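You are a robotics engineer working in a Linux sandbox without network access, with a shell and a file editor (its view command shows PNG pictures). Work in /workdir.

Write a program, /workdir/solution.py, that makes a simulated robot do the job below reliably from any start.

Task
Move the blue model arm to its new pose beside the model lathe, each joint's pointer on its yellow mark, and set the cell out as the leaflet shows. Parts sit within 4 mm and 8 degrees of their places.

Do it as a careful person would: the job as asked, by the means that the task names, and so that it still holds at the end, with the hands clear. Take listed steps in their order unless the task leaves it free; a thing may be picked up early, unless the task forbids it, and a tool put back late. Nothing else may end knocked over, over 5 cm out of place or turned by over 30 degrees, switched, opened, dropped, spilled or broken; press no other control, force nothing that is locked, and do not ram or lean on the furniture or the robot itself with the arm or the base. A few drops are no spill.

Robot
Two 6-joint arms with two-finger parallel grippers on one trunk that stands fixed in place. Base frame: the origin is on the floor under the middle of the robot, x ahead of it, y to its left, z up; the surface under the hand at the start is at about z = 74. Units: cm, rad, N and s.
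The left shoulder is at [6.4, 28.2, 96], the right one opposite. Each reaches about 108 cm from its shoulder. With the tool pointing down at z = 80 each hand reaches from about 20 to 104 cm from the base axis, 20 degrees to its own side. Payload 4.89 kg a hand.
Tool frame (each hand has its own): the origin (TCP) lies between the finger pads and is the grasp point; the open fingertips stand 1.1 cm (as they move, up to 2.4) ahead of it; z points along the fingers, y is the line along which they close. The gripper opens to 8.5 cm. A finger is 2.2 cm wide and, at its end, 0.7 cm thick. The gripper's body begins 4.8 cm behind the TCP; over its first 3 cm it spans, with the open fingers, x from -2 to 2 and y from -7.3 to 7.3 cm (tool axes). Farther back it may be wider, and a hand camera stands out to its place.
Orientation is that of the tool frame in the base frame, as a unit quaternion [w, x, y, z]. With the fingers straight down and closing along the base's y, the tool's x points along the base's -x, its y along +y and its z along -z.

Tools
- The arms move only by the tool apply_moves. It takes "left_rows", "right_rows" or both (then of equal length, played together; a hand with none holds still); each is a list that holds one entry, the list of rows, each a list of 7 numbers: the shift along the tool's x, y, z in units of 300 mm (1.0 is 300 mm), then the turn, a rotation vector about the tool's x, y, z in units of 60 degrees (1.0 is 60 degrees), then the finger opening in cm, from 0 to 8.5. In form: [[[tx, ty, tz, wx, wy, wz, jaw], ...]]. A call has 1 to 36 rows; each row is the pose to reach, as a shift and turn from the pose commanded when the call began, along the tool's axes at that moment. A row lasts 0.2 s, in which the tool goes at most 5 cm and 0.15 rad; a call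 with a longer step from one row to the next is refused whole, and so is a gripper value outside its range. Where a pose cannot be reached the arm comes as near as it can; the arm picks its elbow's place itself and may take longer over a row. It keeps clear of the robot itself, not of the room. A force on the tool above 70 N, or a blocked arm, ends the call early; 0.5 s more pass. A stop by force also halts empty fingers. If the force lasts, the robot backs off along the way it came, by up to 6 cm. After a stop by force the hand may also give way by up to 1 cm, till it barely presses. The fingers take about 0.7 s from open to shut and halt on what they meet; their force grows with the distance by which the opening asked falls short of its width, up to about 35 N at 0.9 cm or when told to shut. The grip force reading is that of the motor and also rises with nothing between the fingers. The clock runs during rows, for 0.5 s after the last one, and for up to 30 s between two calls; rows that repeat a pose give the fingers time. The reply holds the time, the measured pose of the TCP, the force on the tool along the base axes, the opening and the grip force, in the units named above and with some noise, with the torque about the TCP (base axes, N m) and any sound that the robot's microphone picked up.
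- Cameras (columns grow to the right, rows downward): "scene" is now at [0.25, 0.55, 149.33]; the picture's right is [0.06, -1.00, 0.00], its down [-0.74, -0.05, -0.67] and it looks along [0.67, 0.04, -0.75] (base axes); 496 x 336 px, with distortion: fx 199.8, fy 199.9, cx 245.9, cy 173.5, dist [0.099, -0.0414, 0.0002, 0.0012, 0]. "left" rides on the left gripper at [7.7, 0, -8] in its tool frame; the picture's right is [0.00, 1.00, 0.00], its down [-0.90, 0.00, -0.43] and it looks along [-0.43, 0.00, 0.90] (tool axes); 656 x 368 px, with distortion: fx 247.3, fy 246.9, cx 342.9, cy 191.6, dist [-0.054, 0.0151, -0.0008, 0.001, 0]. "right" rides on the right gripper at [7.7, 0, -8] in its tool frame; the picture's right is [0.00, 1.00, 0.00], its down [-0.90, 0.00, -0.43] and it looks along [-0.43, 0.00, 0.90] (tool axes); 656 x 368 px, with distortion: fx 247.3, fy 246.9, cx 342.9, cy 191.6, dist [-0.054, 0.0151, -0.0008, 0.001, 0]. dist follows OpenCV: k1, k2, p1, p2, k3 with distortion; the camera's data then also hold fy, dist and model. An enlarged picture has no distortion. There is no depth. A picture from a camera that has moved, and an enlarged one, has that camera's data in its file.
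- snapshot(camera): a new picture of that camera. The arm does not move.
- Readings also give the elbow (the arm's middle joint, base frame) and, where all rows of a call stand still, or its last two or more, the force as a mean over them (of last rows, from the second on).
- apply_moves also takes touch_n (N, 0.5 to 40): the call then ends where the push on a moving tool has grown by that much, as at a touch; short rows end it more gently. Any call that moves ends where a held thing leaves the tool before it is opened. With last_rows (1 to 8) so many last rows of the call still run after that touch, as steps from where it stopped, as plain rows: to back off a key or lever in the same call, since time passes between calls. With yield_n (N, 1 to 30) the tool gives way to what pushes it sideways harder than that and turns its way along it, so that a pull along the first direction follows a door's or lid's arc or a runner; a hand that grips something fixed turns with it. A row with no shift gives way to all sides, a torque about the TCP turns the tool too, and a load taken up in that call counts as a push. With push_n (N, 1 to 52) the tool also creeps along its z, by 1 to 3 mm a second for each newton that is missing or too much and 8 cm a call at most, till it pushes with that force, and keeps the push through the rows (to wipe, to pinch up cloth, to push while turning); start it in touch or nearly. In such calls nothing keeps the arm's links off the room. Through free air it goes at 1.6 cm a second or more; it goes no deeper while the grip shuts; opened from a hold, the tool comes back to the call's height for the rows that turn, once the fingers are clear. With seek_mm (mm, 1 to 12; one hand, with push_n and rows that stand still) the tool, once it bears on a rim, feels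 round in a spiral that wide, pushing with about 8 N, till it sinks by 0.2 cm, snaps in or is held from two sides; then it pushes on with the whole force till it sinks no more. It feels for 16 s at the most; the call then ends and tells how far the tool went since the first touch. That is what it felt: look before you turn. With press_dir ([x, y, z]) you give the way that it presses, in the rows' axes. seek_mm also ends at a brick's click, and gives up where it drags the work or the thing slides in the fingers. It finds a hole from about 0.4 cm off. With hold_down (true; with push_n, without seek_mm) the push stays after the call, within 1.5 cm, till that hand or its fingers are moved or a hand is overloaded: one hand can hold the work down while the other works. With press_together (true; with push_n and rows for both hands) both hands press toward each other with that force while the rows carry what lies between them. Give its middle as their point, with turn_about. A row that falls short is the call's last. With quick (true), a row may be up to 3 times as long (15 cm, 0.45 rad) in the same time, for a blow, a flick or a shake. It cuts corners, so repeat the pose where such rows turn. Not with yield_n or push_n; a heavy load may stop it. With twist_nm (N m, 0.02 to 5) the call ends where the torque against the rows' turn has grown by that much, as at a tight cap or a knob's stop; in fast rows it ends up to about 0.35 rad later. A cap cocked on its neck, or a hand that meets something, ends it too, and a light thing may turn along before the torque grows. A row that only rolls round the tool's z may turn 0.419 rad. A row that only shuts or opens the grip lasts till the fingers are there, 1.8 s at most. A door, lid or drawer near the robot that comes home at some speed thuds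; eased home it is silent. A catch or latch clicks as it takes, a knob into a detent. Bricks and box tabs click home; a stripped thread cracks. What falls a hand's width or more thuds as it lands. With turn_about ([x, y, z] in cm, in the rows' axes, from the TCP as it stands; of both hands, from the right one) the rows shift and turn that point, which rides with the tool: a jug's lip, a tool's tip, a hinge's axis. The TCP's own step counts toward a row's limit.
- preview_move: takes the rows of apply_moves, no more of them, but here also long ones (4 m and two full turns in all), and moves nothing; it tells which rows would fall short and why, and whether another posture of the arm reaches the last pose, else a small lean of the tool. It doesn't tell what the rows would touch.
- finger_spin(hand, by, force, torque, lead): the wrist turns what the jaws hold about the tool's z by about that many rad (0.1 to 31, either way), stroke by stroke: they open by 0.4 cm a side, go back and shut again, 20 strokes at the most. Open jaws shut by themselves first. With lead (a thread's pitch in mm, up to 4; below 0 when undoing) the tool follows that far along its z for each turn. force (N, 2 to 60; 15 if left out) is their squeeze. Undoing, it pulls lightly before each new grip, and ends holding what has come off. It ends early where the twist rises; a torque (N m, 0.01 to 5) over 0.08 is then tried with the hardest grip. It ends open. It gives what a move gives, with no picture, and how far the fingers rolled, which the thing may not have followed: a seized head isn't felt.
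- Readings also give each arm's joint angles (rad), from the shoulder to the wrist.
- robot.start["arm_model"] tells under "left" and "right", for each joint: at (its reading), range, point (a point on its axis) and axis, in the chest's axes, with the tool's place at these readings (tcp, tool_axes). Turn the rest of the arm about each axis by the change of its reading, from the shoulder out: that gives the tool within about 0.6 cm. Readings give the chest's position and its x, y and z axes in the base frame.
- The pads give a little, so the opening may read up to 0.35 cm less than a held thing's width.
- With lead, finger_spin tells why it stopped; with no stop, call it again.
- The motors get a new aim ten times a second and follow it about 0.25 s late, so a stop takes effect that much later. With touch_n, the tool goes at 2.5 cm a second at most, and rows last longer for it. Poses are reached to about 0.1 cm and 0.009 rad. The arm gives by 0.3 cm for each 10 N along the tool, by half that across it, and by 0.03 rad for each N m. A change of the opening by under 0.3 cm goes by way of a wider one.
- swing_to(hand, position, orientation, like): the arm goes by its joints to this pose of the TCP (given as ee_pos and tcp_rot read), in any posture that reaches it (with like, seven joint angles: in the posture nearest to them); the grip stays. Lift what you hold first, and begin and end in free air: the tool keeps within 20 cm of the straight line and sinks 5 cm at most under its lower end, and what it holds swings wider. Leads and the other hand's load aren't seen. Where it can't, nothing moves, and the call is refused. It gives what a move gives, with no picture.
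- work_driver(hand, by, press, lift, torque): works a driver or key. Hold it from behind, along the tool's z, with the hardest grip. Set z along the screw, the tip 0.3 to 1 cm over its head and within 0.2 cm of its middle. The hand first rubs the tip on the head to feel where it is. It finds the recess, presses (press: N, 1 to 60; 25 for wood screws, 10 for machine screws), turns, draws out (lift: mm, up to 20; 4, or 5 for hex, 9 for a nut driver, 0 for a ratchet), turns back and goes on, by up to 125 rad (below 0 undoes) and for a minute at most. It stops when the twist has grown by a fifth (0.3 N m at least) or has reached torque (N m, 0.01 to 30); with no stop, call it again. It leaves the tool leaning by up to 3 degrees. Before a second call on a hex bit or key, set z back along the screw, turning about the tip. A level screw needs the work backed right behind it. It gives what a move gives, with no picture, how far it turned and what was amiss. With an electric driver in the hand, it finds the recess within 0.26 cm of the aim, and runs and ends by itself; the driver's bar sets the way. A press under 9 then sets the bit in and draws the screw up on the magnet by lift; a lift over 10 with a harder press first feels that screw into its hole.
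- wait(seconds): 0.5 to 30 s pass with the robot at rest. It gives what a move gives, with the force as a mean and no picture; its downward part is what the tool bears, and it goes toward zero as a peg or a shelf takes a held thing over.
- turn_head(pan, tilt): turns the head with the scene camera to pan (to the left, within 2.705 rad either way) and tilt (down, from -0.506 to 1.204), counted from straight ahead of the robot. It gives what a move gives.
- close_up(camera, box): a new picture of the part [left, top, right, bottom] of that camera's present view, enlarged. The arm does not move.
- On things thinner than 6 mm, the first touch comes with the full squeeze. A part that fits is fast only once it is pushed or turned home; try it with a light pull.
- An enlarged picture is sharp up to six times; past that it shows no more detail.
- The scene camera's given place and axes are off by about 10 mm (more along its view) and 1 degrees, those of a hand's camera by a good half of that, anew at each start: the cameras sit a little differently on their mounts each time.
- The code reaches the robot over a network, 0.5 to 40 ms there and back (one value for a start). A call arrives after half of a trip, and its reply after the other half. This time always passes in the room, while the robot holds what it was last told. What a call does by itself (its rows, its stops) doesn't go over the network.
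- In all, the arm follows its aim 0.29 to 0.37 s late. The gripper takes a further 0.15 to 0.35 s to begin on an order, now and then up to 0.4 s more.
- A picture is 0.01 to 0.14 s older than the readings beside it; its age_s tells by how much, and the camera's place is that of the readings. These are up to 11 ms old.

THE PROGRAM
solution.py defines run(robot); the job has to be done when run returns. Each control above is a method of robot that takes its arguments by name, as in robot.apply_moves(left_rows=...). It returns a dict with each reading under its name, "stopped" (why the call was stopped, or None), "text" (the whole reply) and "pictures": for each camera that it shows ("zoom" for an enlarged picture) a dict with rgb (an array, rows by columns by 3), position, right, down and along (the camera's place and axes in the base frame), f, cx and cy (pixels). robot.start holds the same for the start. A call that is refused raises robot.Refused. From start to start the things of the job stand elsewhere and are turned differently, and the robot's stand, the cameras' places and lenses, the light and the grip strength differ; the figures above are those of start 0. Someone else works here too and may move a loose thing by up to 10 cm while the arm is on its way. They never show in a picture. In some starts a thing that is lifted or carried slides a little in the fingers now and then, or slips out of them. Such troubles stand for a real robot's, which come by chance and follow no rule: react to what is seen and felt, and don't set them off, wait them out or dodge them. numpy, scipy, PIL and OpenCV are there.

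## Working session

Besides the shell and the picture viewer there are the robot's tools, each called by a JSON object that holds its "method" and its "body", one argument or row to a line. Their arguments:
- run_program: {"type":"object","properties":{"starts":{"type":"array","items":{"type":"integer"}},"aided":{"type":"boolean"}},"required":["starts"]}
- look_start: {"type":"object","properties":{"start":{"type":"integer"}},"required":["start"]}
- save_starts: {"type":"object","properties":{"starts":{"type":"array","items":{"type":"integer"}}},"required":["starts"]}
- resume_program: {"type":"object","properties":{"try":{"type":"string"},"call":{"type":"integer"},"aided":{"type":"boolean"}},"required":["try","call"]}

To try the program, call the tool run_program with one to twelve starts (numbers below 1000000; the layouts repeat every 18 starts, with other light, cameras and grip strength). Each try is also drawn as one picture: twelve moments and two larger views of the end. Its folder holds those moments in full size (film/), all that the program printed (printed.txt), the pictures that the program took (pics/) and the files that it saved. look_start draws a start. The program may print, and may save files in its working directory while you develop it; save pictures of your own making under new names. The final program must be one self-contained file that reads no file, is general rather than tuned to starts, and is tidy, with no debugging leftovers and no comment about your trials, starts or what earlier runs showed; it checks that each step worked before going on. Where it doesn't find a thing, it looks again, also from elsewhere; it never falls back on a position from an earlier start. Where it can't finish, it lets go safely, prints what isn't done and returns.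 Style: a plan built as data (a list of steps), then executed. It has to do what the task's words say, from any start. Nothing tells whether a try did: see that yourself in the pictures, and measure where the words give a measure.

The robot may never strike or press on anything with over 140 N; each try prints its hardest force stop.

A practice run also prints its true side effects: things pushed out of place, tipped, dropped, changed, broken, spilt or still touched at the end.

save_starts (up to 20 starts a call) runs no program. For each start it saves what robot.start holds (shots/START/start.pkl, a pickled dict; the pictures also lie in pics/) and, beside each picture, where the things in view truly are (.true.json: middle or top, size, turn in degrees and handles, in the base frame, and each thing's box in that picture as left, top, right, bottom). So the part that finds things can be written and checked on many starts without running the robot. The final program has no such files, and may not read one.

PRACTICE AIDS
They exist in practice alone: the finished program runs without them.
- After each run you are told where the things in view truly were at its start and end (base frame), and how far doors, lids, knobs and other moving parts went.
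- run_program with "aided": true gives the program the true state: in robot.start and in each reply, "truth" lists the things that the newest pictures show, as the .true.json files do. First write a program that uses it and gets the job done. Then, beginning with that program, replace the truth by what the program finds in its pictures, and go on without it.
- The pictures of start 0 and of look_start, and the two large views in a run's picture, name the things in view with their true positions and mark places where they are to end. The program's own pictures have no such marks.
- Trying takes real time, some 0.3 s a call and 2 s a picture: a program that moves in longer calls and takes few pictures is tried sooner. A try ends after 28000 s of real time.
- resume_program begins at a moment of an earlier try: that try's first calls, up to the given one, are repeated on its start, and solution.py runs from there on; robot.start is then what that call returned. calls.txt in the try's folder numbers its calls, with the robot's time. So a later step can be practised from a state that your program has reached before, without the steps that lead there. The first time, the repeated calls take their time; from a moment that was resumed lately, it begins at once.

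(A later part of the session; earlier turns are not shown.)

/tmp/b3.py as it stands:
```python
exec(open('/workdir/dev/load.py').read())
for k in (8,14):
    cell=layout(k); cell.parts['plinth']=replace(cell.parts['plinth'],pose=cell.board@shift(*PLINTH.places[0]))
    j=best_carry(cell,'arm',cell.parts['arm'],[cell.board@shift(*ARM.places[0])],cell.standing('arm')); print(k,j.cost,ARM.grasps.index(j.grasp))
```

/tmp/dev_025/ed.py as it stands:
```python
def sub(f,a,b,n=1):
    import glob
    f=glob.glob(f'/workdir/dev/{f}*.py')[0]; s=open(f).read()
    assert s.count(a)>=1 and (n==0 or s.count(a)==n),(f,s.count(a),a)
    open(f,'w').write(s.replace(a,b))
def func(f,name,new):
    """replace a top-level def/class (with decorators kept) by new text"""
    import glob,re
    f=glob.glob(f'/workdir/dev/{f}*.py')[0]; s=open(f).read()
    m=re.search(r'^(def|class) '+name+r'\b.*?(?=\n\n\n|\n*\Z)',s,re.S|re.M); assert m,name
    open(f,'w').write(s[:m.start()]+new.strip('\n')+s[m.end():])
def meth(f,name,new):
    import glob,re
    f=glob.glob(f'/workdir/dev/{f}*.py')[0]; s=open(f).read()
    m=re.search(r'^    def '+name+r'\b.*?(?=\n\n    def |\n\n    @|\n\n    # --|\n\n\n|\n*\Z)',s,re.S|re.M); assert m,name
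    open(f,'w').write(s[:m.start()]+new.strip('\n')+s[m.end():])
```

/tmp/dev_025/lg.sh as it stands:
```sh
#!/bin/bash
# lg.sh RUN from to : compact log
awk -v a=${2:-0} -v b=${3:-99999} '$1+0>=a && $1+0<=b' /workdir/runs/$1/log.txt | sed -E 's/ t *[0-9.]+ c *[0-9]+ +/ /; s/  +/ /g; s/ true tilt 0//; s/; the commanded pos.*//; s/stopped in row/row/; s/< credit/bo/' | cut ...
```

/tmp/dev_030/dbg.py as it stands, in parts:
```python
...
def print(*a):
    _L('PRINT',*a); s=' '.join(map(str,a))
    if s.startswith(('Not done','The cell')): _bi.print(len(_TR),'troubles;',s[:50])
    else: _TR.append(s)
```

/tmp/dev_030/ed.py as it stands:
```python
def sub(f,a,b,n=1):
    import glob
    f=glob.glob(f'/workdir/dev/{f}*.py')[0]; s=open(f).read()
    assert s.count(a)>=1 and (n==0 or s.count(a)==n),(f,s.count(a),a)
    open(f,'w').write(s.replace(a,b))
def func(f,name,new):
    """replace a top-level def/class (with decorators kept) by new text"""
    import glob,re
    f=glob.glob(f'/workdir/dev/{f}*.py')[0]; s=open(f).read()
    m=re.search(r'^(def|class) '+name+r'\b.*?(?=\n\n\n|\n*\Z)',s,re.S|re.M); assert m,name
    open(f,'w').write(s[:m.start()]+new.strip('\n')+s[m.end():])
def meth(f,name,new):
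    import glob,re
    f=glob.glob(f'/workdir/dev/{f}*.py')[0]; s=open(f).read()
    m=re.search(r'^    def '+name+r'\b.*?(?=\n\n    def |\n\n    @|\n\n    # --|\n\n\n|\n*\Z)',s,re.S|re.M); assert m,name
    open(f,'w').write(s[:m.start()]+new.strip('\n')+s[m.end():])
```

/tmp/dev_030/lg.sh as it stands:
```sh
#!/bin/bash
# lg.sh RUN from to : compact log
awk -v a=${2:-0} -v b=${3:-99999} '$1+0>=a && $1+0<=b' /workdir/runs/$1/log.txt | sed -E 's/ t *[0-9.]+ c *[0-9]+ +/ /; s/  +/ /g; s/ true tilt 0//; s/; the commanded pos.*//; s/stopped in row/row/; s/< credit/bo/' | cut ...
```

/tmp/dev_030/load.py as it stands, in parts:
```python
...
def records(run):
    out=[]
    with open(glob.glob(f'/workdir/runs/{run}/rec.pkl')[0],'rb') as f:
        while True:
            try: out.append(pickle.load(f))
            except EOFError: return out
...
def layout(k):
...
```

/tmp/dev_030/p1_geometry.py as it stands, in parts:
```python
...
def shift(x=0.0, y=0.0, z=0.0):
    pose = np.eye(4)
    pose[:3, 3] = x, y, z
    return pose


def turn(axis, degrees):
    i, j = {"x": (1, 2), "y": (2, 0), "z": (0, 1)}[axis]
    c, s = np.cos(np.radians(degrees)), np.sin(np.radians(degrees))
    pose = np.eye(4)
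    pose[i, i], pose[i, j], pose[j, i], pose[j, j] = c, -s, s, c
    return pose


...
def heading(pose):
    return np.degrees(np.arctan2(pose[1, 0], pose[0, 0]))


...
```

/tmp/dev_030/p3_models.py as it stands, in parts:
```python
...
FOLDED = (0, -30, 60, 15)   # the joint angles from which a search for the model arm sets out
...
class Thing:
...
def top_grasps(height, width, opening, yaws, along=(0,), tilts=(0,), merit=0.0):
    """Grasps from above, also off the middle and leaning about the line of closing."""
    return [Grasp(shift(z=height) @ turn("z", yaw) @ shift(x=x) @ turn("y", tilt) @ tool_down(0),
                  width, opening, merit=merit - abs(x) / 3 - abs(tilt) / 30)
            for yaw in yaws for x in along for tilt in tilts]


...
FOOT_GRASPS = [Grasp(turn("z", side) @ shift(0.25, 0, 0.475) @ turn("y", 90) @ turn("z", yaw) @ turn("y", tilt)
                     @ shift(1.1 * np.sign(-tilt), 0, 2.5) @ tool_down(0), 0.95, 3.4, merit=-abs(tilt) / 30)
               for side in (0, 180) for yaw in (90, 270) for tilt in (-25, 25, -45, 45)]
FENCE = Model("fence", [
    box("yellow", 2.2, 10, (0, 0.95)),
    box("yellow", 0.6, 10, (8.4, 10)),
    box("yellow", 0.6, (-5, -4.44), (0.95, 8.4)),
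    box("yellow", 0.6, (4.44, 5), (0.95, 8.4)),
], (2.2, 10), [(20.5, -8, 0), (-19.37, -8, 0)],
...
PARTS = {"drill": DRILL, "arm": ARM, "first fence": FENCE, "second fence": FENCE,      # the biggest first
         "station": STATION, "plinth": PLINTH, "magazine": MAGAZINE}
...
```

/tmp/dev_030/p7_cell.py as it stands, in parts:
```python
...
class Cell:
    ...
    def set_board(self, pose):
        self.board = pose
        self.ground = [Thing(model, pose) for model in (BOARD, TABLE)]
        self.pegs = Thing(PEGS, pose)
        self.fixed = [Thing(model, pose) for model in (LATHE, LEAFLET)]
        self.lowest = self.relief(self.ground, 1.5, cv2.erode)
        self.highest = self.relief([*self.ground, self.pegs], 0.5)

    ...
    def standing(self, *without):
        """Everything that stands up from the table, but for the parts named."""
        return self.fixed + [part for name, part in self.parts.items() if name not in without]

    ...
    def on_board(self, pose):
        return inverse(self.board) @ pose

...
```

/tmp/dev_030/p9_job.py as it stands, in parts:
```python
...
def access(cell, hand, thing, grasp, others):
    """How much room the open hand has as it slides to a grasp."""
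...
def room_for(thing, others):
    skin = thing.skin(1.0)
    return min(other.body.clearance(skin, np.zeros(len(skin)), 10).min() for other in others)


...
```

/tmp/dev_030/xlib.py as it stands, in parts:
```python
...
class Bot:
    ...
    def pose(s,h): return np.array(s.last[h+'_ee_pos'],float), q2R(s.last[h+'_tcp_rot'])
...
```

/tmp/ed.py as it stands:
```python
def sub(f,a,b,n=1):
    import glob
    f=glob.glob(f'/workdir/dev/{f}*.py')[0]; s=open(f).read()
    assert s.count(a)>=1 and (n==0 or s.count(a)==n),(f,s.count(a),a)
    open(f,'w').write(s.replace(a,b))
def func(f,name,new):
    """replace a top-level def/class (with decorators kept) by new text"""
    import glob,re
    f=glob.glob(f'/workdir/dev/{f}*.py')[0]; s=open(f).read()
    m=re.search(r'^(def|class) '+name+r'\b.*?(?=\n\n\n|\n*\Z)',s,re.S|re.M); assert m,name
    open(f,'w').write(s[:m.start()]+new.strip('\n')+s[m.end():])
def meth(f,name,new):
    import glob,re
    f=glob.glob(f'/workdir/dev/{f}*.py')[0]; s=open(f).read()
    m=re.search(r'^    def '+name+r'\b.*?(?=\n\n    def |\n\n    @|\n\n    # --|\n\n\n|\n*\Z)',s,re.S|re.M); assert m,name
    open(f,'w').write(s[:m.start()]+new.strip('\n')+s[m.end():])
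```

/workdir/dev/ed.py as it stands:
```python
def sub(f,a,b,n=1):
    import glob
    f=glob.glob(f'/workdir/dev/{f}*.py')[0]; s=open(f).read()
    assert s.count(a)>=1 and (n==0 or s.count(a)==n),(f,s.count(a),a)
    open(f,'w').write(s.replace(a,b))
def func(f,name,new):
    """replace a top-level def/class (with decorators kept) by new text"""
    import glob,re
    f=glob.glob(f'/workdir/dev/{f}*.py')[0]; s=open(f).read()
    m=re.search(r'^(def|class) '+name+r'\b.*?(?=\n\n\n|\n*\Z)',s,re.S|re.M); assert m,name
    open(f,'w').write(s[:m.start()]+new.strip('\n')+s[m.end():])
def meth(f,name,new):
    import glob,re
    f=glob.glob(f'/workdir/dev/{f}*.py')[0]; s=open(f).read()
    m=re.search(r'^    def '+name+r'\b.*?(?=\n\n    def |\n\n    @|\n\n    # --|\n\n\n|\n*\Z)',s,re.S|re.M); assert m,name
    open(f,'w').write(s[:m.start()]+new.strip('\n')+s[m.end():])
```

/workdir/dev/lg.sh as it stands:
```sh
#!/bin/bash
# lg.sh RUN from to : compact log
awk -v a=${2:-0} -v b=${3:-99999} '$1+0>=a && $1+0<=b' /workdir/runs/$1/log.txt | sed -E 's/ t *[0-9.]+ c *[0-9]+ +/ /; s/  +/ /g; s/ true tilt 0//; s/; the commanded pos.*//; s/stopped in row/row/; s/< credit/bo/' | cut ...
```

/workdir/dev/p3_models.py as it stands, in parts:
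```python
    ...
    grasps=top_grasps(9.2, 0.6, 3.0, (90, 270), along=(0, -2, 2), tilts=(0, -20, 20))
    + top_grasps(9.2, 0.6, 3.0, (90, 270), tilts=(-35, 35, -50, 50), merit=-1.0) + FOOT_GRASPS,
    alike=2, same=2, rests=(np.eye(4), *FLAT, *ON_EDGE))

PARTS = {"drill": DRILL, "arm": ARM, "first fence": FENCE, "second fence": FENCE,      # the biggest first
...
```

```bash
cd /workdir && sed -n 30,200p dev/p1_*.py; cat dev/p2_*.py dev/p5_*.py
```

```text
    return pose


def turn(axis, degrees):
    i, j = {"x": (1, 2), "y": (2, 0), "z": (0, 1)}[axis]
    c, s = np.cos(np.radians(degrees)), np.sin(np.radians(degrees))
    pose = np.eye(4)
    pose[i, i], pose[i, j], pose[j, i], pose[j, j] = c, -s, s, c
    return pose


def tool_down(yaw):
    """The tool with its fingers straight down; at yaw 0 its camera is on the -x side."""
    return turn("z", yaw) @ np.diag([-1.0, 1, -1, 1])


def nudge(step):
    """The pose of a shift (three numbers) and a rotation vector (three more)."""
    pose = shift(*step[:3])
    pose[:3, :3] = cv2.Rodrigues(np.radians(np.asarray(step[3:6], float)))[0]
    return pose


def step_of(pose):
    """The reverse of nudge."""
    return np.r_[pose[:3, 3], Rotation.from_matrix(pose[:3, :3]).as_rotvec(degrees=True)]


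def inverse(pose):
    back = np.eye(4)
    back[:3, :3] = pose[:3, :3].T
    back[:3, 3] = -pose[:3, :3].T @ pose[:3, 3]
    return back


def carry(pose, points):
    """Points of a frame, or of each of many frames, in the frame that it stands in."""
    return np.asarray(points, float) @ pose[..., :3, :3].swapaxes(-1, -2) + pose[..., None, :3, 3]


def apart(one, other):
    """The distance and the angle between two poses."""
    step = step_of(inverse(one) @ other)
    return norm(step[:3]), norm(step[3:])


def within(one, other, distance, angle):
    return all(np.less(apart(one, other), (distance, angle)))


def heading(pose):
    return np.degrees(np.arctan2(pose[1, 0], pose[0, 0]))


def lean(pose):
    return np.degrees(np.arccos(np.clip(pose[2, 2], -1, 1)))


def wrap(degrees):
    return (degrees + 180.0) % 360.0 - 180.0


def norm(vectors):
    return np.sqrt(dot(vectors, vectors))


def dot(one, other):
    return np.einsum("...i,...i", one, other)


def spread(low, high, pitch):
    """The middles of equal pieces, about pitch long, between low and high."""
    count = max(1, int(round(abs(high - low) / pitch)))
    return low + (high - low) * (np.arange(count) + 0.5) / count


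def grid(*ticks):
    return np.stack(np.meshgrid(*ticks, indexing="ij"), -1).reshape(-1, len(ticks))


# ---------------------------------------------------------------- solids

@dataclass(eq=False)
class Solid:
    """A box, or a cylinder round its own z, on one link of a thing."""
    colour: str
    pose: np.ndarray
    half: np.ndarray
    round: bool
    link: int = 0
    fine: float = 0.0       # how many pixels a cm a picture needs to show its edges
    taper: tuple = (0, 0)   # by what part a box's x and y shrink from its middle to its top

    def edges(self, eye, pitch):
        """Points on the edges and on the outline seen from eye, and points a little further on."""
        marks = []
        if self.round:
            radius, _, half = self.half
            for a, z in grid(spread(0, 2 * np.pi, min(pitch / radius, 0.6)), [-half, half]):
                marks.append([radius * np.cos(a), radius * np.sin(a), z, -np.sin(a), np.cos(a), 0])
            x, y, _ = carry(inverse(self.pose), [eye])[0]
            if np.hypot(x, y) > 1.5 * radius:
                sides = np.arctan2(y, x) + np.arccos(radius / np.hypot(x, y)) * np.array([-1, 1])
                for a, z in grid(sides, spread(-half, half, pitch)):
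                    marks.append([radius * np.cos(a), radius * np.sin(a), z, 0, 0, 1])
        else:
            for axis in np.flatnonzero(self.half > 0.2):
                along = spread(0.1 - self.half[axis], self.half[axis] - 0.1, pitch)
                sides = [along if i == axis else [-h, h] for i, h in enumerate(self.half)]
                marks += [[*point, *np.eye(3)[axis]] for point in grid(*sides)]
        marks = np.array(marks)
        pairs = np.stack([marks[:, :3], marks[:, :3] + 0.01 * marks[:, 3:]], 1)
        pairs[..., :2] *= 1 - pairs[..., 2:] / self.half[2] * self.taper
        return carry(self.pose, pairs)

    def skin(self, pitch):
        """Points all over the surface."""
        points = grid(*[np.linspace(-h, h, int(np.ceil(2 * h / pitch)) + 1) for h in self.half])
        points = points[(np.abs(points) >= self.half - 1e-9).any(1)]
        if self.round:
            flat = points[:, :2]
            flat *= (np.abs(flat).max(1) / np.maximum(norm(flat), 1e-9))[:, None]
        return carry(self.pose, points)


def bounds(span):
    """A span is a pair of bounds, or a width about zero."""
    return (-span / 2, span / 2) if np.isscalar(span) else span


def box(colour, xs, ys, zs, frame=np.eye(4), **more):
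    low, high = np.array([bounds(xs), bounds(ys), bounds(zs)], float).T
    return Solid(colour, frame @ shift(*(low + high) / 2), (high - low) / 2, False, **more)


def rod(colour, radius, axis, span, at=(0, 0, 0), **more):
    low, high = bounds(span)
    onto = {"x": turn("y", 90), "y": turn("x", -90), "z": np.eye(4)}[axis]
    pose = shift(*at) @ onto @ shift(z=(low + high) / 2)
    return Solid(colour, pose, np.array([radius, radius, (high - low) / 2]), True, **more)


class Body:
    """Solids, each standing where its link does."""

    def __init__(self, solids, links):
        poses = np.array([links[solid.link] @ solid.pose for solid in solids])
        self.back = np.linalg.inv(poses)
        self.half = np.array([solid.half for solid in solids])[:, None]
        self.round = np.array([solid.round for solid in solids])[:, None]
        self.taper = np.array([solid.taper for solid in solids])[:, None]
        reach = (np.abs(poses[:, :3, :3]) @ self.half.swapaxes(1, 2))[..., 0]
        self.low, self.high = (poses[:, :3, 3] - reach).min(0), (poses[:, :3, 3] + reach).max(0)
        self.middle, self.radius = (self.low + self.high) / 2, norm(self.high - self.low) / 2

    def clearance(self, centres, radii, enough):
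        """The distance from each of the balls to the body, up to enough."""
        gaps = np.full(len(centres), float(enough))
        near = norm(centres - np.clip(centres, self.low, self.high)) - radii < enough
        if near.any():
            local = carry(self.back, centres[near])
            out = np.abs(local) - self.half
            out[..., 0] = np.where(self.round, norm(local[..., :2]) - self.half[..., 0], out[..., 0])
            out[..., 1] = np.where(self.round, out[..., 0].clip(max=0), out[..., 1])
            distance = norm(out.clip(min=0)) + out.max(-1).clip(max=0)
            gaps[near] = (distance.min(0) - radii[near]).clip(max=enough)
        return gaps

    def entries(self, eye, points, swell=0.0):
        """For each solid, the part of the way from eye to each point at which it is met; else inf."""
        origin = carry(self.back, [eye])
        way = carry(self.back, points) - origin + 1e-9
        half = self.half.copy()
        half[..., :2] *= 1 - self.taper
        half = np.maximum(half + swell, 1e-3)
        one, other = (-half - origin) / way, (half - origin) / way
        first, last = np.minimum(one, other), np.maximum(one, other)
        a, b = dot(way[..., :2], way[..., :2]), dot(way[..., :2], origin[..., :2])
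        square = b * b - a * (dot(origin[..., :2], origin[..., :2]) - half[..., 0] ** 2)
        root = np.sqrt(square.clip(min=0))
        first = np.maximum(first.max(-1), np.where(self.round, (-b - root) / a, -np.inf))
        last = np.minimum(last.min(-1), np.where(self.round, (-b + root) / a, np.inf))
        return np.where((first < last) & (last > 0), first, np.inf)

    def reached(self, eye, points, swell=0.0):
        """The part of the way from eye to each point at which the body is met; else inf."""
        rays, middle = points - eye, self.middle - eye
        near = dot(middle, middle) - (rays @ middle) ** 2 / dot(rays, rays) < (self.radius + 0.5) ** 2
        parts = np.full(len(points), np.inf)
        parts[near] = self.entries(eye, points[near], swell).min(0)
        return parts

    def hides(self, eye, points, swell):
        return self.reached(eye, points, swell) < 1


# ---------------------------------------------------------------- pictures

LATTICE, FAR = 3, 200.0     # the pitch in pixels of the rays cast through a picture, and their depth


def pose_of_picture(picture):
    pose = shift(*picture["position"])
    axes = np.column_stack([picture["right"], picture["down"], picture["along"]])
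    pose[:3, :3] = Rotation.from_matrix(axes).as_matrix()
    return pose


def sample(image, pixels):
    """The image's values at pixels given in an array of rows by columns by 2."""
    return cv2.remap(image, pixels.astype(np.float32), None, cv2.INTER_LINEAR, borderMode=cv2.BORDER_REPLICATE)


def in_sight(eye, points, balls, others):
    """Which of the points have neither one of the balls nor one of the other things between them and the eye."""
    middles, radii = balls[0] - eye, balls[1]
    outside = norm(middles) > radii + 1
    middles, radii, rays = middles[outside], radii[outside], points - eye
    along, length = rays @ middles.T, dot(rays, rays)[:, None]
    nearest = (along / length).clip(0, 1)
    free = (dot(middles, middles) - 2 * nearest * along + nearest ** 2 * length > radii ** 2).all(1)
    for other in others:
        free[free] = ~other.body.hides(eye, points[free], 0.15)
    return free


class Camera:
    """A camera, with what is learnt of it: how it truly sits on its mount, and how it sees the board's grey."""

    def __init__(self, link, name, hand=None):
        picture = link.robot.start["pictures"][name]
        self.link, self.name, self.hand = link, name, hand
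        self.focal, self.centre = picture["f"], np.array([picture["cx"], picture["cy"]])
        self.size = np.array(picture["rgb"].shape[1::-1])
        self.seat = (inverse(hand.pose) if hand else np.eye(4)) @ pose_of_picture(picture)
        self.mount = np.eye(4)
        self.white = np.zeros(3)

    @property
    def pose(self):
        return (self.hand.pose if self.hand else np.eye(4)) @ self.seat @ self.mount

    def viewpoint(self, target, azimuth, elevation, distance):
        """The tool pose from which the camera sees the target clear of the fingers."""
        sight = shift(*target) @ turn("z", azimuth + 90) @ turn("x", 90 + elevation) @ shift(z=-distance)
        return sight @ turn("x", -10) @ inverse(self.seat @ self.mount)

    def shoot(self, points, balls):
        """An enlarged picture of the points, or None if they are out of view."""
        seen = carry(inverse(self.pose), points)
        pixels = self.focal * seen[:, :2] / np.maximum(seen[:, 2:], 1) + self.centre
        low, high = pixels.min(0).clip(0, self.size), pixels.max(0).clip(0, self.size)
        if (high - low).min() < 4:
            return None
        half = np.clip(0.52 * (high - low), self.size[1] / 10, self.size / 2)
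        middle = np.clip((low + high) / 2, half, self.size - half)
        frame = np.round(np.r_[middle - half, middle + half]).astype(int).tolist()
        return View(self, self.link.call("close_up", camera=self.name, box=frame)["pictures"]["zoom"], balls)


class View:
    """A picture without distortion, and the balls that enclosed the robot when it was taken."""

    def __init__(self, camera, picture, balls):
        self.camera, self.balls = camera, balls
        self.given = pose_of_picture(picture)
        if camera.hand:     # the hand's reading tells the camera's place better than the picture does
            self.given[:3, 3] = camera.hand.pose[:3, 3] - self.given[:3, :3] @ inverse(camera.seat)[:3, 3]
        self.focal, self.centre = picture["f"], np.array([picture["cx"], picture["cy"]])
        self.size = np.array(picture["rgb"].shape[1::-1])
        self.tone = cv2.GaussianBlur(np.log(picture["rgb"].astype(np.float32) + 20), (0, 0), 0.6)

    @property
    def pose(self):
        return self.given @ self.camera.mount

    @property
    def eye(self):
        return self.pose[:3, 3]

    @cached_property
    def lattice(self):
        """The far ends of rays all over the picture, and which of them pass the robot."""
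        pixels = grid(*[np.arange(0, size, LATTICE) for size in self.size[::-1]])[:, ::-1]
        ends = carry(self.pose, FAR * np.c_[(pixels - self.centre) / self.focal, np.ones(len(pixels))])
        return ends, self.shows(ends)

    def project(self, seen):
        """The pixels of points given in the camera's frame."""
        return self.focal * seen[..., :2] / np.maximum(seen[..., 2:], 1e-3) + self.centre

    def pixels(self, points):
        return self.project(carry(inverse(self.pose), points))

    def tones(self, points):
        return sample(self.tone, self.pixels(points)[None])[0]

    def shows(self, points, others=()):
        """Which of the points are in the picture, with neither the robot nor other things before them."""
        pixels = self.pixels(points)
        return ((pixels > 3) & (pixels < self.size - 4)).all(-1) & in_sight(self.eye, points, self.balls, others)

    def crossings(self, pixels, across, scale, reach, ink):
        """Where edges, or inked lines, cross each pixel's normal: three offsets in cm, and their strengths."""
        pitch = max(0.6 / np.median(scale), reach / 14)
        steps = int(np.ceil(reach / pitch)) + 3
        offsets = np.arange(-steps, steps + 1) * pitch
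        line = pixels[:, None] + across[:, None] * np.outer(scale, offsets)[..., None]
        beside = (across[:, ::-1] * [-1, 1] * np.maximum(1.0, 0.05 * scale)[:, None])[:, None]
        profile = sum(sample(self.tone, line + k * beside) for k in range(-2, 3)) / 5
        if ink:
            grey, gap = profile.mean(2), min(max(2, round(0.1 / pitch)), steps - 2)
            rises = np.array([np.roll(grey, gap, 1), np.roll(grey, -gap, 1)]) - grey
            response = np.where(rises.min(0) > 0.01, rises.mean(0), 0)
        else:
            gap = 2
            response = norm(sum(np.roll(profile, k, 1) / k for k in (-2, -1, 1, 2))) / 2.6
        before, after = np.roll(response, 1, 1), np.roll(response, -1, 1)
        peak = (response > before) & (response >= after) & (response > 0.025)
        peak[:, :gap + 1] = peak[:, -gap - 1:] = False
        exact = offsets + pitch * (after - before) / np.maximum(2 * (2 * response - before - after), 1e-6)
        best = np.argsort(-response * peak, 1)[:, :3]
        strength = np.take_along_axis(response * peak, best, 1)
        return np.take_along_axis(exact, best, 1), strength / (strength + (0.04 if ink else 0.1))


# ---------------------------------------------------------------- fitting models to pictures

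def printed_lines():
    """Points on the outlines printed on the board, and points a little further on."""
    lines = []
    for model in FLAT_ON_BOARD:
        for place in model.places:
            outline = box("dark", model.foot[0] + 0.155, model.foot[1] + 0.155, 1e-3, shift(*place))
            lines.append(outline.edges(None, 0.3)[::2])
    angles = spread(0, 2 * np.pi, 0.1)[:, None] + [0, 0.003]
    lines.append(np.stack([np.cos(angles), np.sin(angles), 0 * angles], -1) * PARKED_RADIUS + [*PARKED, 0])
    return np.vstack(lines)


def visible_marks(thing, view, others, ink):
    """The marks that the view should show, in the frames of their links, and those links."""
    if ink:
        sets = [(printed_lines(), 0)]
    else:
        pitch = np.clip(thing.body.radius / 16, 0.25, 0.8)
        sets = [(solid.edges(carry(inverse(thing.links[solid.link]), [view.eye])[0], pitch), solid.link)
                for solid in thing.model.solids if solid.fine < view.focal / norm(thing.body.middle - view.eye)]
    marks = np.vstack([pairs for pairs, _ in sets])
    links = np.concatenate([np.full(len(pairs), link) for pairs, link in sets])
    points = carry(thing.links[links], marks)[:, 0]
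    shown = view.shows(points, others) & ~thing.body.hides(view.eye, points, -0.03)
    return marks[shown], links[shown]


def fit(thing, views, others, slack, reaches, cameras=(), ink=False):
    """Move a thing till its edges lie on those in the views; also the mounts of the cameras named.

    slack tells how far off its shift (three numbers), its turn (three) and its joints (four) may be.
    The result is the thing and, for each view and link, the number of marks looked for and the number found.
    """
    slack = np.r_[thing.freedom(slack), np.tile([1.0] * 3 + [0.8] * 3, len(cameras))]
    free = np.flatnonzero(slack)
    mounts = [camera.mount for camera in cameras]

    def posed(x):
        for i, camera in enumerate(cameras):
            camera.mount = mounts[i] @ nudge(x[10 + 6 * i:])
        return thing.varied(x)

    x, counts = np.zeros(len(slack)), np.zeros((len(views), len(thing.links), 2))
    for reach in reaches:
        trial = posed(x)
        sought = [visible_marks(trial, view, others, ink) for view in views]
        seen = []
        for step in [0, *np.eye(len(x))[free] * 1e-3]:
            links = posed(x + step).links
            seen.append([carry((inverse(view.pose) @ links)[on], marks) for view, (marks, on) in zip(views, sought)])
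        found = []
        for i, view in enumerate(views):
            pixels = np.array([view.project(state[i]) for state in seen])
            distance, way = norm(seen[0][i][:, 0]), pixels[0, :, 1] - pixels[0, :, 0]
            clear = norm(way) * distance > 0.0025 * view.focal
            if clear.any():
                pixels, distance, way = pixels[:, clear, 0], distance[clear], way[clear]
                across, scale = way[:, ::-1] * [-1, 1] / norm(way)[:, None], view.focal / distance
                found.append((dot(pixels[1:] - pixels[0], across).T / scale[:, None] / 1e-3,
                              *view.crossings(pixels[0], across, scale, reach, ink), distance,
                              np.c_[np.full(len(way), i), sought[i][1][clear]]))
        if not found:
            return posed(x), counts
        slopes, offsets, strengths, distance, owner = map(np.concatenate, zip(*found))
        step = np.zeros(len(free))
        for width in reach * np.geomspace(0.7, 0.2, 8):
            pull = strengths * np.exp(-0.5 * ((offsets - (slopes @ step)[:, None]) / width) ** 2)
            aim = dot(pull, offsets) / np.maximum(pull.sum(1), 1e-9)
            weight = pull.sum(1).clip(max=1) / (0.06 + 0.003 * distance) ** 2
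            step = np.linalg.solve(slopes.T * weight @ slopes + np.diag(slack[free] ** -2),
                                   slopes.T @ (weight * aim) - x[free] / slack[free] ** 2)
        x[free] += step
    miss = np.abs(offsets - (slopes @ step)[:, None])
    met = ((miss < 0.05 + 0.001 * distance[:, None]) & (strengths > 0.25)).any(1)
    np.add.at(counts, tuple(owner.T), np.c_[np.ones(len(met)), met])
    return posed(x), counts


def support(counts):
    """The part of the marks looked for that was found; it is less if they were few, or if a link lacks its own."""
    sought, found = counts.sum(0).T
    return min(found.sum() / max(sought.sum(), 40), 0.25 + np.min((found + 8) / (sought + 8)))


def spot_board(view):
    """The board's rough pose: where a rectangle of its size is paler within than the brown table without."""
    rim = [([x, -15, 0], [0, 1, 0]) for x in spread(-20, 20, 3)]
    rim += [([22 * side, y, 0], [-side, 0, 0]) for side in (-1, 1) for y in spread(-14, 7, 3)]
    pairs = np.array([[np.add(point, np.multiply(inward, sign * depth)) for sign in (1, -1)]
                      for point, inward in rim for depth in (1, 2.5, 4)]).reshape(-1, 3)
    middles = grid(np.arange(45, 95), np.arange(-30, 31), [BOARD_HEIGHT])
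    pale = view.tone @ np.float32([-1, 0, 1.6])
    best = (-np.inf, None)
    for yaw in range(-126, -53, 3):
        values = sample(pale, view.pixels(middles[:, None] + carry(turn("z", yaw), pairs)))
        contrast = (values[:, ::2] - values[:, 1::2]).clip(-0.4, 0.4).mean(1)
        if contrast.max() > best[0]:
            best = (contrast.max(), shift(*middles[contrast.argmax()]) @ turn("z", yaw))
    return best[1]
```

```bash
cd /workdir && dev/lg.sh 030_start126 236 285 | grep -v ' bo \|credit' | cut -c1-190 | head -50; for r in 134:97 135:130; do s=${r%:*}; n=${r#*:}; python3 - <<EOF
exec(open('/workdir/dev/load.py').read())
R=records('030_start$s'); last={}
for i,(n,k,r) in enumerate(R[:$n+15]):
    for u in r.get('truth') or []:
        if u['name'] in('model magazine','model fence'):
            key=(u['name'],tuple(u['centre']),u['yaw'])
            if key not in last: last[key]=i; print($s,i,key)
EOF
done
```

```text
 236 < track station [43.86 -8.26 -1.2 ] yaw 15.8 lean 0.0 ERR [-0.02 0.01 0. -0.13]
 237 send right 6 {} True miss [ 0.05 -0.04 0.01] 0.6 F [-0.1 -0.3 -0.3] gap 4.93 
 238 send right 6 {} True miss [ 0.03 -0.04 0.03] 0.4 F [ 0.1 0.3 -0.1] gap 4.93 
 238 < grip gap 4.93
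 238 > review station
 240 < track station [43.92 -8.24 -1.2 ] yaw 16.0 lean 0.0 ERR [-0.01 0.05 0. 0.02]
 241 send right 7 {} True miss [-0.09 -0.03 0.06] 0.4 F [-0.3 0.6 -1.3] gap 4.96 
 243 < track station [43.84 -8.43 -1.05] yaw 15.9 lean 0.9 ERR [ 0.01 0.02 0.05 -0.04] true tilt 1
 243 < follow_load SLID
 243 > carry_over right False
 244 send right 6 {} True miss [-0.1 0. -0.05] 0.3 F [ 0. -0.1 -1.1] gap 4.96 
 246 < track station [43.87 -8.59 0.76] yaw 15.9 lean 0.5 ERR [-0.05 -0. 0.06 -0.11] true tilt 1
 246 < follow_load same
 246 > set_down right
 247 send right 5 {} True miss [-0.11 0. -0.05] 0.5 F [-0.8 -0.9 -1. ] gap 4.96 
 248 send right 8 {'touch_n': 8} False miss [-0.01 0. 0.3 ] 0.2 F [ 0.7 -0.5 1.3] gap 4.96 row 7 (right hand): the force on the tool changed by as much as was asked
 248 < set_down off goal [ 0.01 -0.01 0. -0.05 -0.18 -0.07]
 248 > release right
 250 send right 9 {'touch_n': 12} True miss [-0.01 0.07 0. ] 0.0 F [-0.5 -0.3 1.3] gap 7.01 
 250 > examine right station
 254 < examine station [43.85 -8.44 -1.2 ] yaw 16.0 lean 0.0 ERR [-0.01 0.02 0. 0.02] seated None doubtful False
 254 === STEP set the station on its pegs
 254 > set_out station (15, -2.5, 0)
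 256 > review
 257 < next_carry [station right g0 to [15. -2.5 0. ] 0 cost 0.8]
 257 > perform [station right g0 to [15. -2.5 0. ] 0 cost 0.8]
 257 > grip right station
 262 < track None
 262 TROUBLE in grip the pictures do not show the station where it was
 262 PRINT set the station on its pegs: the pictures do not show the station where it was
 262 > let_go
 262 === STEP find the parts
 262 > find_missing
 268 === STEP set the station on its pegs
 268 > set_out station (15, -2.5, 0)
 269 > review
 270 < next_carry [station left g0 to [15. -2.5 0. ] 0 cost -0.2]
 270 > perform [station left g0 to [15. -2.5 0. ] 0 cost -0.2]
 270 > grip left station
 274 < track station [ 35.89 -12.76 -1.2 ] yaw 26.1 lean 0.0 ERR [ 0.07 -0.02 0. 0.13]
 276 send left 12 {'touch_n': 12} True miss [-0.02 0.02 -0.05] 0.3 F [-0.3 0.2 0. ] gap 7.04 
 277 < track station [ 35.86 -12.73 -1.2 ] yaw 26.1 lean 0.0 ERR [0.1 0.01 0. 0.18]
 278 send left 6 {} True miss [-0.01 0.02 -0.04] 0.2 F [-0.5 0. 0.3] gap 4.93 
 279 send left 6 {} True miss [-0.01 0.02 -0.04] 0.2 F [-0.1 -0.7 0.4] gap 4.97 
 279 < grip gap 4.97
 279 > review station
 281 < track station [ 35.85 -12.74 -1.2 ] yaw 26.2 lean 0.0 ERR [0.09 0.01 0. 0.24]
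 282 send left 7 {} True miss [-0.02 0.13 -0.01] 0.2 F [-0.4 -0.1 -0.1] gap 4.91 
 285 < track station [ 35.75 -12.74 0.82] yaw 26.2 lean 0.2 ERR [0.09 0.01 0.02 0.28]
 285 < follow_load same
134 0 ('model magazine', (81.7, 31.5, 77.5), 150.0)
134 0 ('model fence', (57.6, 32.1, 79.0), -112.0)
134 0 ('model fence', (68.0, 45.6, 79.0), -96.0)
135 0 ('model magazine', (53.8, 32.9, 77.5), -97.0)
135 0 ('model fence', (64.5, 35.3, 79.0), -77.0)
135 0 ('model fence', (64.7, 46.0, 79.0), -119.0)
```

```bash
cd /workdir && cat /tmp/b1.py; python3 - <<'EOF'
exec(open('/workdir/dev/load.py').read())
for k in range(18):
    c=layout(k); s=f"{k:2d} B{c.board[0,3]:.0f},{c.board[1,3]:3.0f} "
    for n in ('arm','plinth','station','drill','magazine','first fence','second fence'):
        p=c.on_board(c.parts[n].pose); s+=f"|{n[:2]} {p[0,3]:5.1f} {p[1,3]:5.1f} {heading(p):4.0f}"
    g=min((room_for(c.parts[n],[c.parts[m]]),n[:2],m[:2]) for n in c.parts for m in c.parts if n!=m)
    print(s,f"gap {g[0]:.1f}",g[1],g[2], f"lathe {room_for(c.parts['arm'],c.fixed):.1f}")
EOF
```

```text
exec(open('/workdir/dev/load.py').read())
for k in map(int,sys.argv[1:]):
    cell=layout(k); out=[]; t0=time.time(); miss=set(PARTS)-set(cell.parts)
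    for model,i in [(PLINTH,0),(ARM,0),(None,0),(STATION,0),(DRILL,0),(MAGAZINE,0),(FENCE,0),(FENCE,1)]:
        if model is None:
            if 'arm' not in cell.seated: continue
            L,R=cell.hands; cell.marks=dict(enumerate([135,30,15,-45])); rest=L.aim
            rooms=[access(cell,L,cell.parts['arm'],g,cell.standing('arm','plinth')) for g in BASE_GRASPS]
            room,g=max(zip(rooms,BASE_GRASPS),key=lambda o:o[0]+o[1].merit*(o[0]>TIGHT)); put(cell,L,cell.parts['arm'].tool(g)); cell.link.readings['left_finger_gap']=5.6; s=f'hold{BASE_GRASPS.index(g)}:{room:.1f}'
            for goal,G in (([0,30,15,15],FOREARM_GRASPS),([0,30,15,-45],HAND_GRASPS),([0,30,15,-45],HAND_GRASPS),([135,30,15,-45],FOREARM_GRASPS)):
                if np.allclose(goal,cell.parts['arm'].angles): continue
                path=joint_path(cell,np.array(goal,float))
                if not path: s+=' NOPATH'; continue
                g=best_lead(cell,R,G,path)
                if not g and len(path)==2: path[1]=(path[0]+path[1])/2; g=best_lead(cell,R,G,path)
                s+=f' {G.index(g) if g else "NONE"}/{len(path)}'; cell.parts['arm']=replace(cell.parts['arm'],angles=path[-1])
            put(cell,L,rest); out.append(s); continue
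        place=model.places[i]
        for n in range(4):
            job=None
            for name in sorted([n for n in cell.parts if PARTS[n] is model and n not in cell.seated],key=lambda n:apart(cell.parts[n].pose,cell.board@shift(*place))[0]):
                job=next_carry(cell,name,place)
                if job: break
            if not job: out.append(model.name[:3]+' FAIL'); break
            cell.parts[job.name]=replace(cell.parts[job.name],pose=job.goal); b=cell.on_board(job.goal)[:3,3]; done=norm(b-place)<.1 and job.name==name
            out.append(f'{job.name[:3]}{job.hand.side[0].upper()}{PARTS[job.name].grasps.index(job.grasp)}:{job.cost:.1f}'+('' if done else f'>({b[0]:.0f},{b[1]:.0f})'))
            if done: cell.seated[name]=place; break
    print(k,cell.board[:2,3].astype(int),*miss,' '.join(out),f'{time.time()-t0:.0f}s',flush=True)
 0 B64,  5 |ar -12.3  -5.3    7|pl  30.1 -12.5 -154|st  43.9  -8.3   16|dr  30.5   1.9 -158|ma -28.2  17.8 -124|fi -30.9  -4.4    2|se -40.2   2.1  -21 gap 5.2 dr pl lathe 7.9
 1 B64, -5 |ar -11.0  -5.5   41|pl  26.9   6.6  154|st  36.1   1.9  104|dr  38.0  12.9  155|ma -31.7 -12.0  -52|fi -29.8  11.0  -29|se -33.9  -1.2  -27 gap 2.1 st dr lathe 6.1
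 2 B74,-10 |ar  -4.2  -3.0 -153|pl  27.5  -0.5 -138|st  37.4 -12.8  112|dr  36.3  15.0  131|ma -31.2  16.1   24|fi -27.5   6.7  -19|se -40.9  -3.6  -16 gap 3.7 ma fi lathe 4.0
 3 B64, 10 |ar -27.7  14.1  -56|pl  28.6  -7.7   66|st  39.7  -2.0  -12|dr  34.3   9.0  106|ma -34.2 -13.1  126|fi -27.4  -8.6   -5|se -38.6   9.4   32 gap 2.5 fi ma lathe 4.4
 4 B64,  0 |ar  -9.5  -8.2 -113|pl  28.0 -11.0 -134|st  40.7 -13.8   89|dr  33.0   9.7  -66|ma -41.6  -7.5   84|fi -28.9  12.2  -13|se -29.3  -6.4   -6 gap 5.6 st pl lathe 5.7
 5 B74,-10 |ar -15.4   0.4  142|pl  31.0  -6.3   49|st  43.3   5.1   94|dr  32.6   6.4  115|ma -33.5  -7.4 -102|fi -29.5   6.0    3|se -36.5   9.1   12 gap 1.6 dr st lathe 0.6
 6 B59, -5 |ar -10.5 -17.2  170|pl  41.1 -13.5   -1|st  36.8  16.5  156|dr  28.0  13.0 -179|ma -35.3  -9.0  -50|fi -29.0  -1.8    3|se -37.5   8.2   -4 gap 2.5 st dr lathe 10.0
 7 B69, -5 |ar -35.5  -7.5  179|pl  32.1   5.6  -99|st  44.0  -2.4  -33|dr  34.2  19.0 -179|ma -29.9  15.1   61|fi -25.7  -2.4   -7|se -38.6  14.0   27 gap 4.4 ma se lathe 10.0
 8 B64,  5 |ar   0.0   1.9  -75|pl  36.2 -11.5  -88|st  29.8  -2.4   41|dr  30.2   9.3   98|ma -26.5  17.7 -120|fi -27.1  -6.4  -22|se -40.6   4.0   -6 gap 3.9 pl st lathe 0.0
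 9 B64,  5 |ar   7.1  -3.8  -39|pl  45.2  -0.7 -123|st  29.3   0.3  -58|dr  30.5  14.2 -169|ma -27.9 -10.2   -7|fi -30.4   0.5   13|se -41.0   0.7  -29 gap 3.4 ma fi lathe 3.5
10 B69, 10 |ar  -8.1  -2.6  177|pl  38.8  -4.5   61|st  28.6   1.6 -166|dr  37.8  17.9   21|ma -33.9 -16.9  -66|fi -30.9   8.9  -12|se -29.5  -3.0  -27 gap 3.2 se fi lathe 5.2
11 B59, 10 |ar   4.1   2.0    2|pl  42.1  -5.4  163|st  32.1  -2.6    6|dr  32.5  22.5  -26|ma -42.0  10.5  133|fi -28.3   2.8    4|se -37.6  -2.8   -7 gap 4.1 st pl lathe 0.6
12 B69, -5 |ar -10.1 -17.8   23|pl  30.0   0.8   68|st  30.0 -14.2   19|dr  31.8  12.7 -133|ma -29.6  -7.8  107|fi -28.3  13.6   -2|se -39.8 -10.2  -17 gap 4.6 dr pl lathe 10.0
13 B59,  5 |ar  -6.3  -8.8  139|pl  31.8 -17.9  -86|st  28.5   1.4 -125|dr  37.8  14.0  166|ma -30.3 -15.6  149|fi -26.4  13.2  -29|se -38.3  -1.1  -32 gap 7.5 dr st lathe 9.2
14 B79,  0 |ar -12.9   1.8  175|pl  40.0 -14.5   38|st  29.5  -9.1  -88|dr  35.8   2.5   12|ma -44.8  -3.1  -14|fi -29.2  14.2  -35|se -30.6  -0.3   11 gap 3.8 st dr lathe 0.8
15 B64,  5 |ar -10.2   1.5   12|pl  35.6 -16.5  -71|st  37.1   1.3   91|dr  30.4  16.2   91|ma -31.2  -8.1  107|fi -25.5  13.8   -1|se -37.1   2.6  -18 gap 5.8 se ma lathe 1.1
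16 B64,  0 |ar   4.5  -3.3  -89|pl  35.0 -13.7  160|st  38.5  -1.7   14|dr  34.0  10.5  161|ma -41.1   7.0   14|fi -27.9  -2.4   16|se -30.1  15.0   25 gap 4.0 dr st lathe 1.4
17 B69, 10 |ar  -3.2  -3.5  112|pl  44.7 -13.6  -33|st  34.0  -6.7  -65|dr  46.2   5.2  -74|ma -27.0 -14.4    5|fi -23.1   3.7  -12|se -28.5  10.2    7 gap 2.9 se fi lathe 2.7
```

```bash
cd /workdir && python3 - <<'EOF'
s=open('/tmp/b1.py').read()
head='''exec(open('/workdir/dev/load.py').read())
def random_layout(k):
    r=np.random.default_rng(k); c=layout(0); U=r.uniform
    bx,by=r.choice([59,64,64,69,74,79]),r.choice([-10,-5,0,5,10])
    c.set_board(shift(bx,by,75.2)@turn('z',-90)); c.parts={}
    box_={'plinth':(26,46,-18,7),'station':(28,45,-15,17),'drill':(28,47,1,23),'magazine':(-45,-26,-17,18),'first fence':(-32,-23.5,-9,15),'second fence':(-41,-28,-11,15)}
    w=r.random(); box_={'arm':(-17,8,-10,3) if w<.75 else (-38,-26,-10,15) if w<.9 else (-15,5,-19,-17.9),**box_}
    for n,(a,b,d,e) in box_.items():
        for _ in range(999):
            x,y=U(a,b),U(d,e); z=0 if abs(x)<22 and abs(y)<15 else -1.2
            t=Thing(PARTS[n],c.board@shift(x,y,z)@turn('z',U(-35,35) if 'fence' in n else U(-180,180)),np.array(FOLDED,float))
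            if t.pose[0,3]>92: continue
            if room_for(t,c.fixed)>.3 and room_for(t,[c.pegs])>0.0 and (not c.parts or room_for(t,list(c.parts.values()))>1.6) and (z==0 or room_for(t,c.ground[:1])>.1): break
        c.parts[n]=t
    return c
'''
s=s.replace("exec(open('/workdir/dev/load.py').read())\n",head).replace('cell=layout(k)','cell=random_layout(k)')
open('/workdir/dev/b3.py','w').write(s)
EOF
export OMP_NUM_THREADS=1 OPENBLAS_NUM_THREADS=1; (python3 dev/b3.py $(seq 0 29) > /tmp/r1 2>&1 & python3 dev/b3.py $(seq 30 59) > /tmp/r2 2>&1; wait); cat /tmp/r1 /tmp/r2 | cut -c1-200
```

```text
Still running in the background as job /tmp/bash_jobs.1000/1960e1b574a8 (pid 10856).
```

```bash
cat /tmp/r1 /tmp/r2 | grep -c . ; cat /tmp/r1 /tmp/r2 | grep "FAIL\|NONE\|NOPATH\|Error\|Trace\|hold.:0\|hold.:-" | cut -c1-220; echo; cat /tmp/r1 /tmp/r2 | grep -v "FAIL\|NONE" | grep ">" | cut -c1-200 | sed 's/hold[^ ]* \([0-9]\/[0-9] \)*//' | head -40
```

```text
60
13 [79 10] pliR9:4.1 armL0:2.2 hold0:2.5 0/2 2/2 9/5 staR0:-0.2 driR1:0.1 magL1:2.1 fen FAIL fen FAIL 59s

2 [79 -5] armR0:-2.6>(-1,-2) pliR3:1.7 armR0:-1.7 staR2:1.1 driR0:0.8 magL4:1.4 firR4:4.8 secL0:-1.2 27s
4 [74 10] pliR0:1.9 armL61:0.1>(-11,-8) armL0:-0.6 staR1:3.2 driR0:-1.4 magL4:3.5 firL0:4.7 secL0:-1.6 194s
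5 [74 10] pliR6:1.3 armL0:2.6 driR0:-1.8>(37,2) staR0:2.6 driR0:-0.7 magL10:2.1 firL0:5.2 secL0:-1.0 31s
10 [74 10] armL0:-2.9>(-1,-2) pliR2:2.4 armL0:-1.7 staR0:1.3 driR0:0.3 magL7:3.2 firL0:5.3 secL0:-1.9 42s
11 [ 59 -10] armL0:-2.6>(-1,-2) pliR3:1.0 armL0:-1.7 staR2:0.4 driR0:-0.4 magL4:0.3 firL3:4.6 secL0:-1.1 20s
19 [69  0] pliR1:1.6 armL0:0.6 driR0:-2.9>(45,18) staR2:1.4 driR0:-0.1 magL7:1.1 firL3:4.1 secL0:-1.3 18s
29 [ 79 -10] pliR4:1.3 armR0:0.1 staR2:3.2 driR3:-2.4>(29,2) driR0:-0.3 magL4:0.3 firL0:-2.4>(-29,-6) firR4:4.9 secL0:-1.5 113s
34 [ 59 -10] pliR0:1.9 armL0:5.6 driR3:-1.0>(45,2) staR8:1.7 driR0:-0.1 magL10:1.5 firR0:4.8 secL0:-1.8 42s
38 [64  0] armL0:-1.1>(-1,-2) pliR7:1.8 armL0:-1.7 staR0:0.5 driR0:-0.7 magL1:1.9 firL3:4.1 secL0:-1.0 21s
40 [69  5] armL0:-2.4>(-1,-2) pliR9:1.4 armL0:-1.7 staR3:0.9 driR0:0.1 magL1:1.9 firL6:4.8 secL0:-1.4 27s
44 [ 74 -10] armR0:-1.2>(-1,-2) pliR2:2.8 armR0:-1.7 staR0:0.4 driR0:0.5 magL7:2.5 firR0:5.3 secL0:-1.5 22s
45 [79  0] armL17:-1.2>(-10,-2) pliR1:2.2 armR0:-1.0 staR0:-0.1 driR0:0.3 magL7:1.4 firL12:5.8 secL0:-1.2 18s
47 [59  5] pliL9:1.2 armL0:2.6 driR0:-2.5>(37,18) staR0:0.2 driR0:-0.6 magL8:4.1 firL0:4.5 secL0:-1.3 31s
53 [ 74 -10] pliR0:1.0 armL59:-0.3>(-11,-8) armR0:-0.6 staR10:1.4 driR0:-0.6 magL7:1.5 firR3:4.2 secL0:-1.4 49s
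55 [79 10] pliR0:1.8 armL0:2.2 staR0:-0.1 driR0:-1.3>(29,10) driR1:-1.1 magL1:1.5 firL3:4.7 secL0:-1.0 27s
57 [59  5] armL0:-2.7>(-1,-2) pliL9:0.7 armL0:-1.7 staR9:2.5 driR0:-0.3 magL9:1.6 secL3:4.0 firL0:-1.3 15s
```

```bash
cd /workdir && cat > /tmp/b4.py <<'EOF'
s=open('/workdir/dev/b3.py').read(); exec(s[:s.index('for k in map')])
c=random_layout(13)
for n,t in c.parts.items(): print(n,t.pose[:3,3],heading(t.pose),room_for(t,[u for u in c.parts.values() if u is not t]))
for n in ('plinth','arm','station','drill','magazine'):
    c.parts[n]=replace(c.parts[n],pose=c.board@shift(*PARTS[n].places[0]),angles=np.array([135,30,15,-45.])); c.seated[n]=PARTS[n].places[0]
for n in ('first fence','second fence'):
    t=c.parts[n]; o=c.standing(n)
    for h in c.hands: print(n,h.side,np.round([access(c,h,t,g,o) for g in FENCE.grasps[:26]],1))
EOF
python3 /tmp/b4.py
```

```text
arm [75.536 38.268 74.   ] 117.7918047786317 5.069967075093417
plinth [ 76.345 -34.929  74.   ] 90.9470713054679 3.2822928283155504
station [ 66.637 -31.832  74.   ] -112.21918297076829 3.2846118445827415
drill [ 88.992 -33.536  74.   ] -83.61010541268826 4.673402488569443
magazine [90.49  52.776 74.   ] -90.7677330002956 3.0433378298279448
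first fence [88.64 39.89 74.  ] -56.45401975673062 1.9603692868305902
second fence [87.166 44.002 74.   ] -55.50675178061461 1.9593831404736277
first fence left [  0.2   0.1 -10.5   0.1   0.1  -2.1   0.2   0.1  -inf   0.2 -10.5   0.1   0.2  -inf   0.1   0.1  -2.1   0.1   0.   -inf  -0.1  -inf  -inf   0.   -inf  -0.1]
first fence right [-inf -inf -inf -inf -inf -inf -inf -inf -inf -inf -inf -inf -inf -inf -inf -inf -inf -inf -inf -inf -inf -inf -inf -inf -inf -inf]
second fence left [ 0.2  0.1 -4.4  0.2  0.1  0.1  0.2  0.2 -inf  0.2 -4.4  0.1  0.2 -inf  0.2  0.2  0.1  0.1  0.  -inf -0.1 -inf -inf  0.  -inf -0.1]
second fence right [-inf -inf -inf -inf -inf -inf -inf -inf -inf -inf -inf -inf -inf -inf -inf -inf -inf -inf -inf -inf -inf -inf -inf -inf -inf -inf]
```

```bash
cd /workdir && cat > /tmp/e10.py <<'EOF'
exec(open('/workdir/dev/ed.py').read())
sub('p3','''    + top_grasps(9.2, 0.6, 3.0, (90, 270), tilts=(-35, 35, -50, 50), merit=-1.0) + FOOT_GRASPS,
''','''    + top_grasps(9.2, 0.6, 3.0, (90, 270), tilts=(-35, 35, -50, 50), merit=-1.0)
    + top_grasps(10.3, 0.6, 2.0, (90, 270), tilts=(0, -20, 20), merit=-2.0) + FOOT_GRASPS,
''')
EOF
python3 /tmp/e10.py; sed -i 's/list(c.parts.values()))>1.6)/list(c.parts.values()))>1.0)/' dev/b3.py
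export OMP_NUM_THREADS=1 OPENBLAS_NUM_THREADS=1; (python3 dev/b3.py 13 $(seq 100 139) > /tmp/r1 2>&1 & python3 dev/b3.py $(seq 140 179) > /tmp/r2 2>&1; wait)
```

```text
Still running in the background as job /tmp/bash_jobs.1000/11baba8744b2 (pid 11138).
```

```bash
cat /tmp/r1 /tmp/r2 | grep -c . ; head -1 /tmp/r1; cat /tmp/r1 /tmp/r2 | grep "FAIL\|NONE\|NOPATH\|Error\|Trace\|hold.:0\|hold.:-" | cut -c1-220; cat /tmp/r1 /tmp/r2 | grep -o "\(fir\|sec\)[LR]\(2[6-9]\|3[01]\)" | wc -l
```

```text
81
13 [79 10] pliR9:4.1 armL0:2.2 hold0:2.5 0/2 2/2 9/5 staR0:-0.2 driR1:0.1 magL1:2.1 firL26:7.9 secL0:-1.2 66s
6
```

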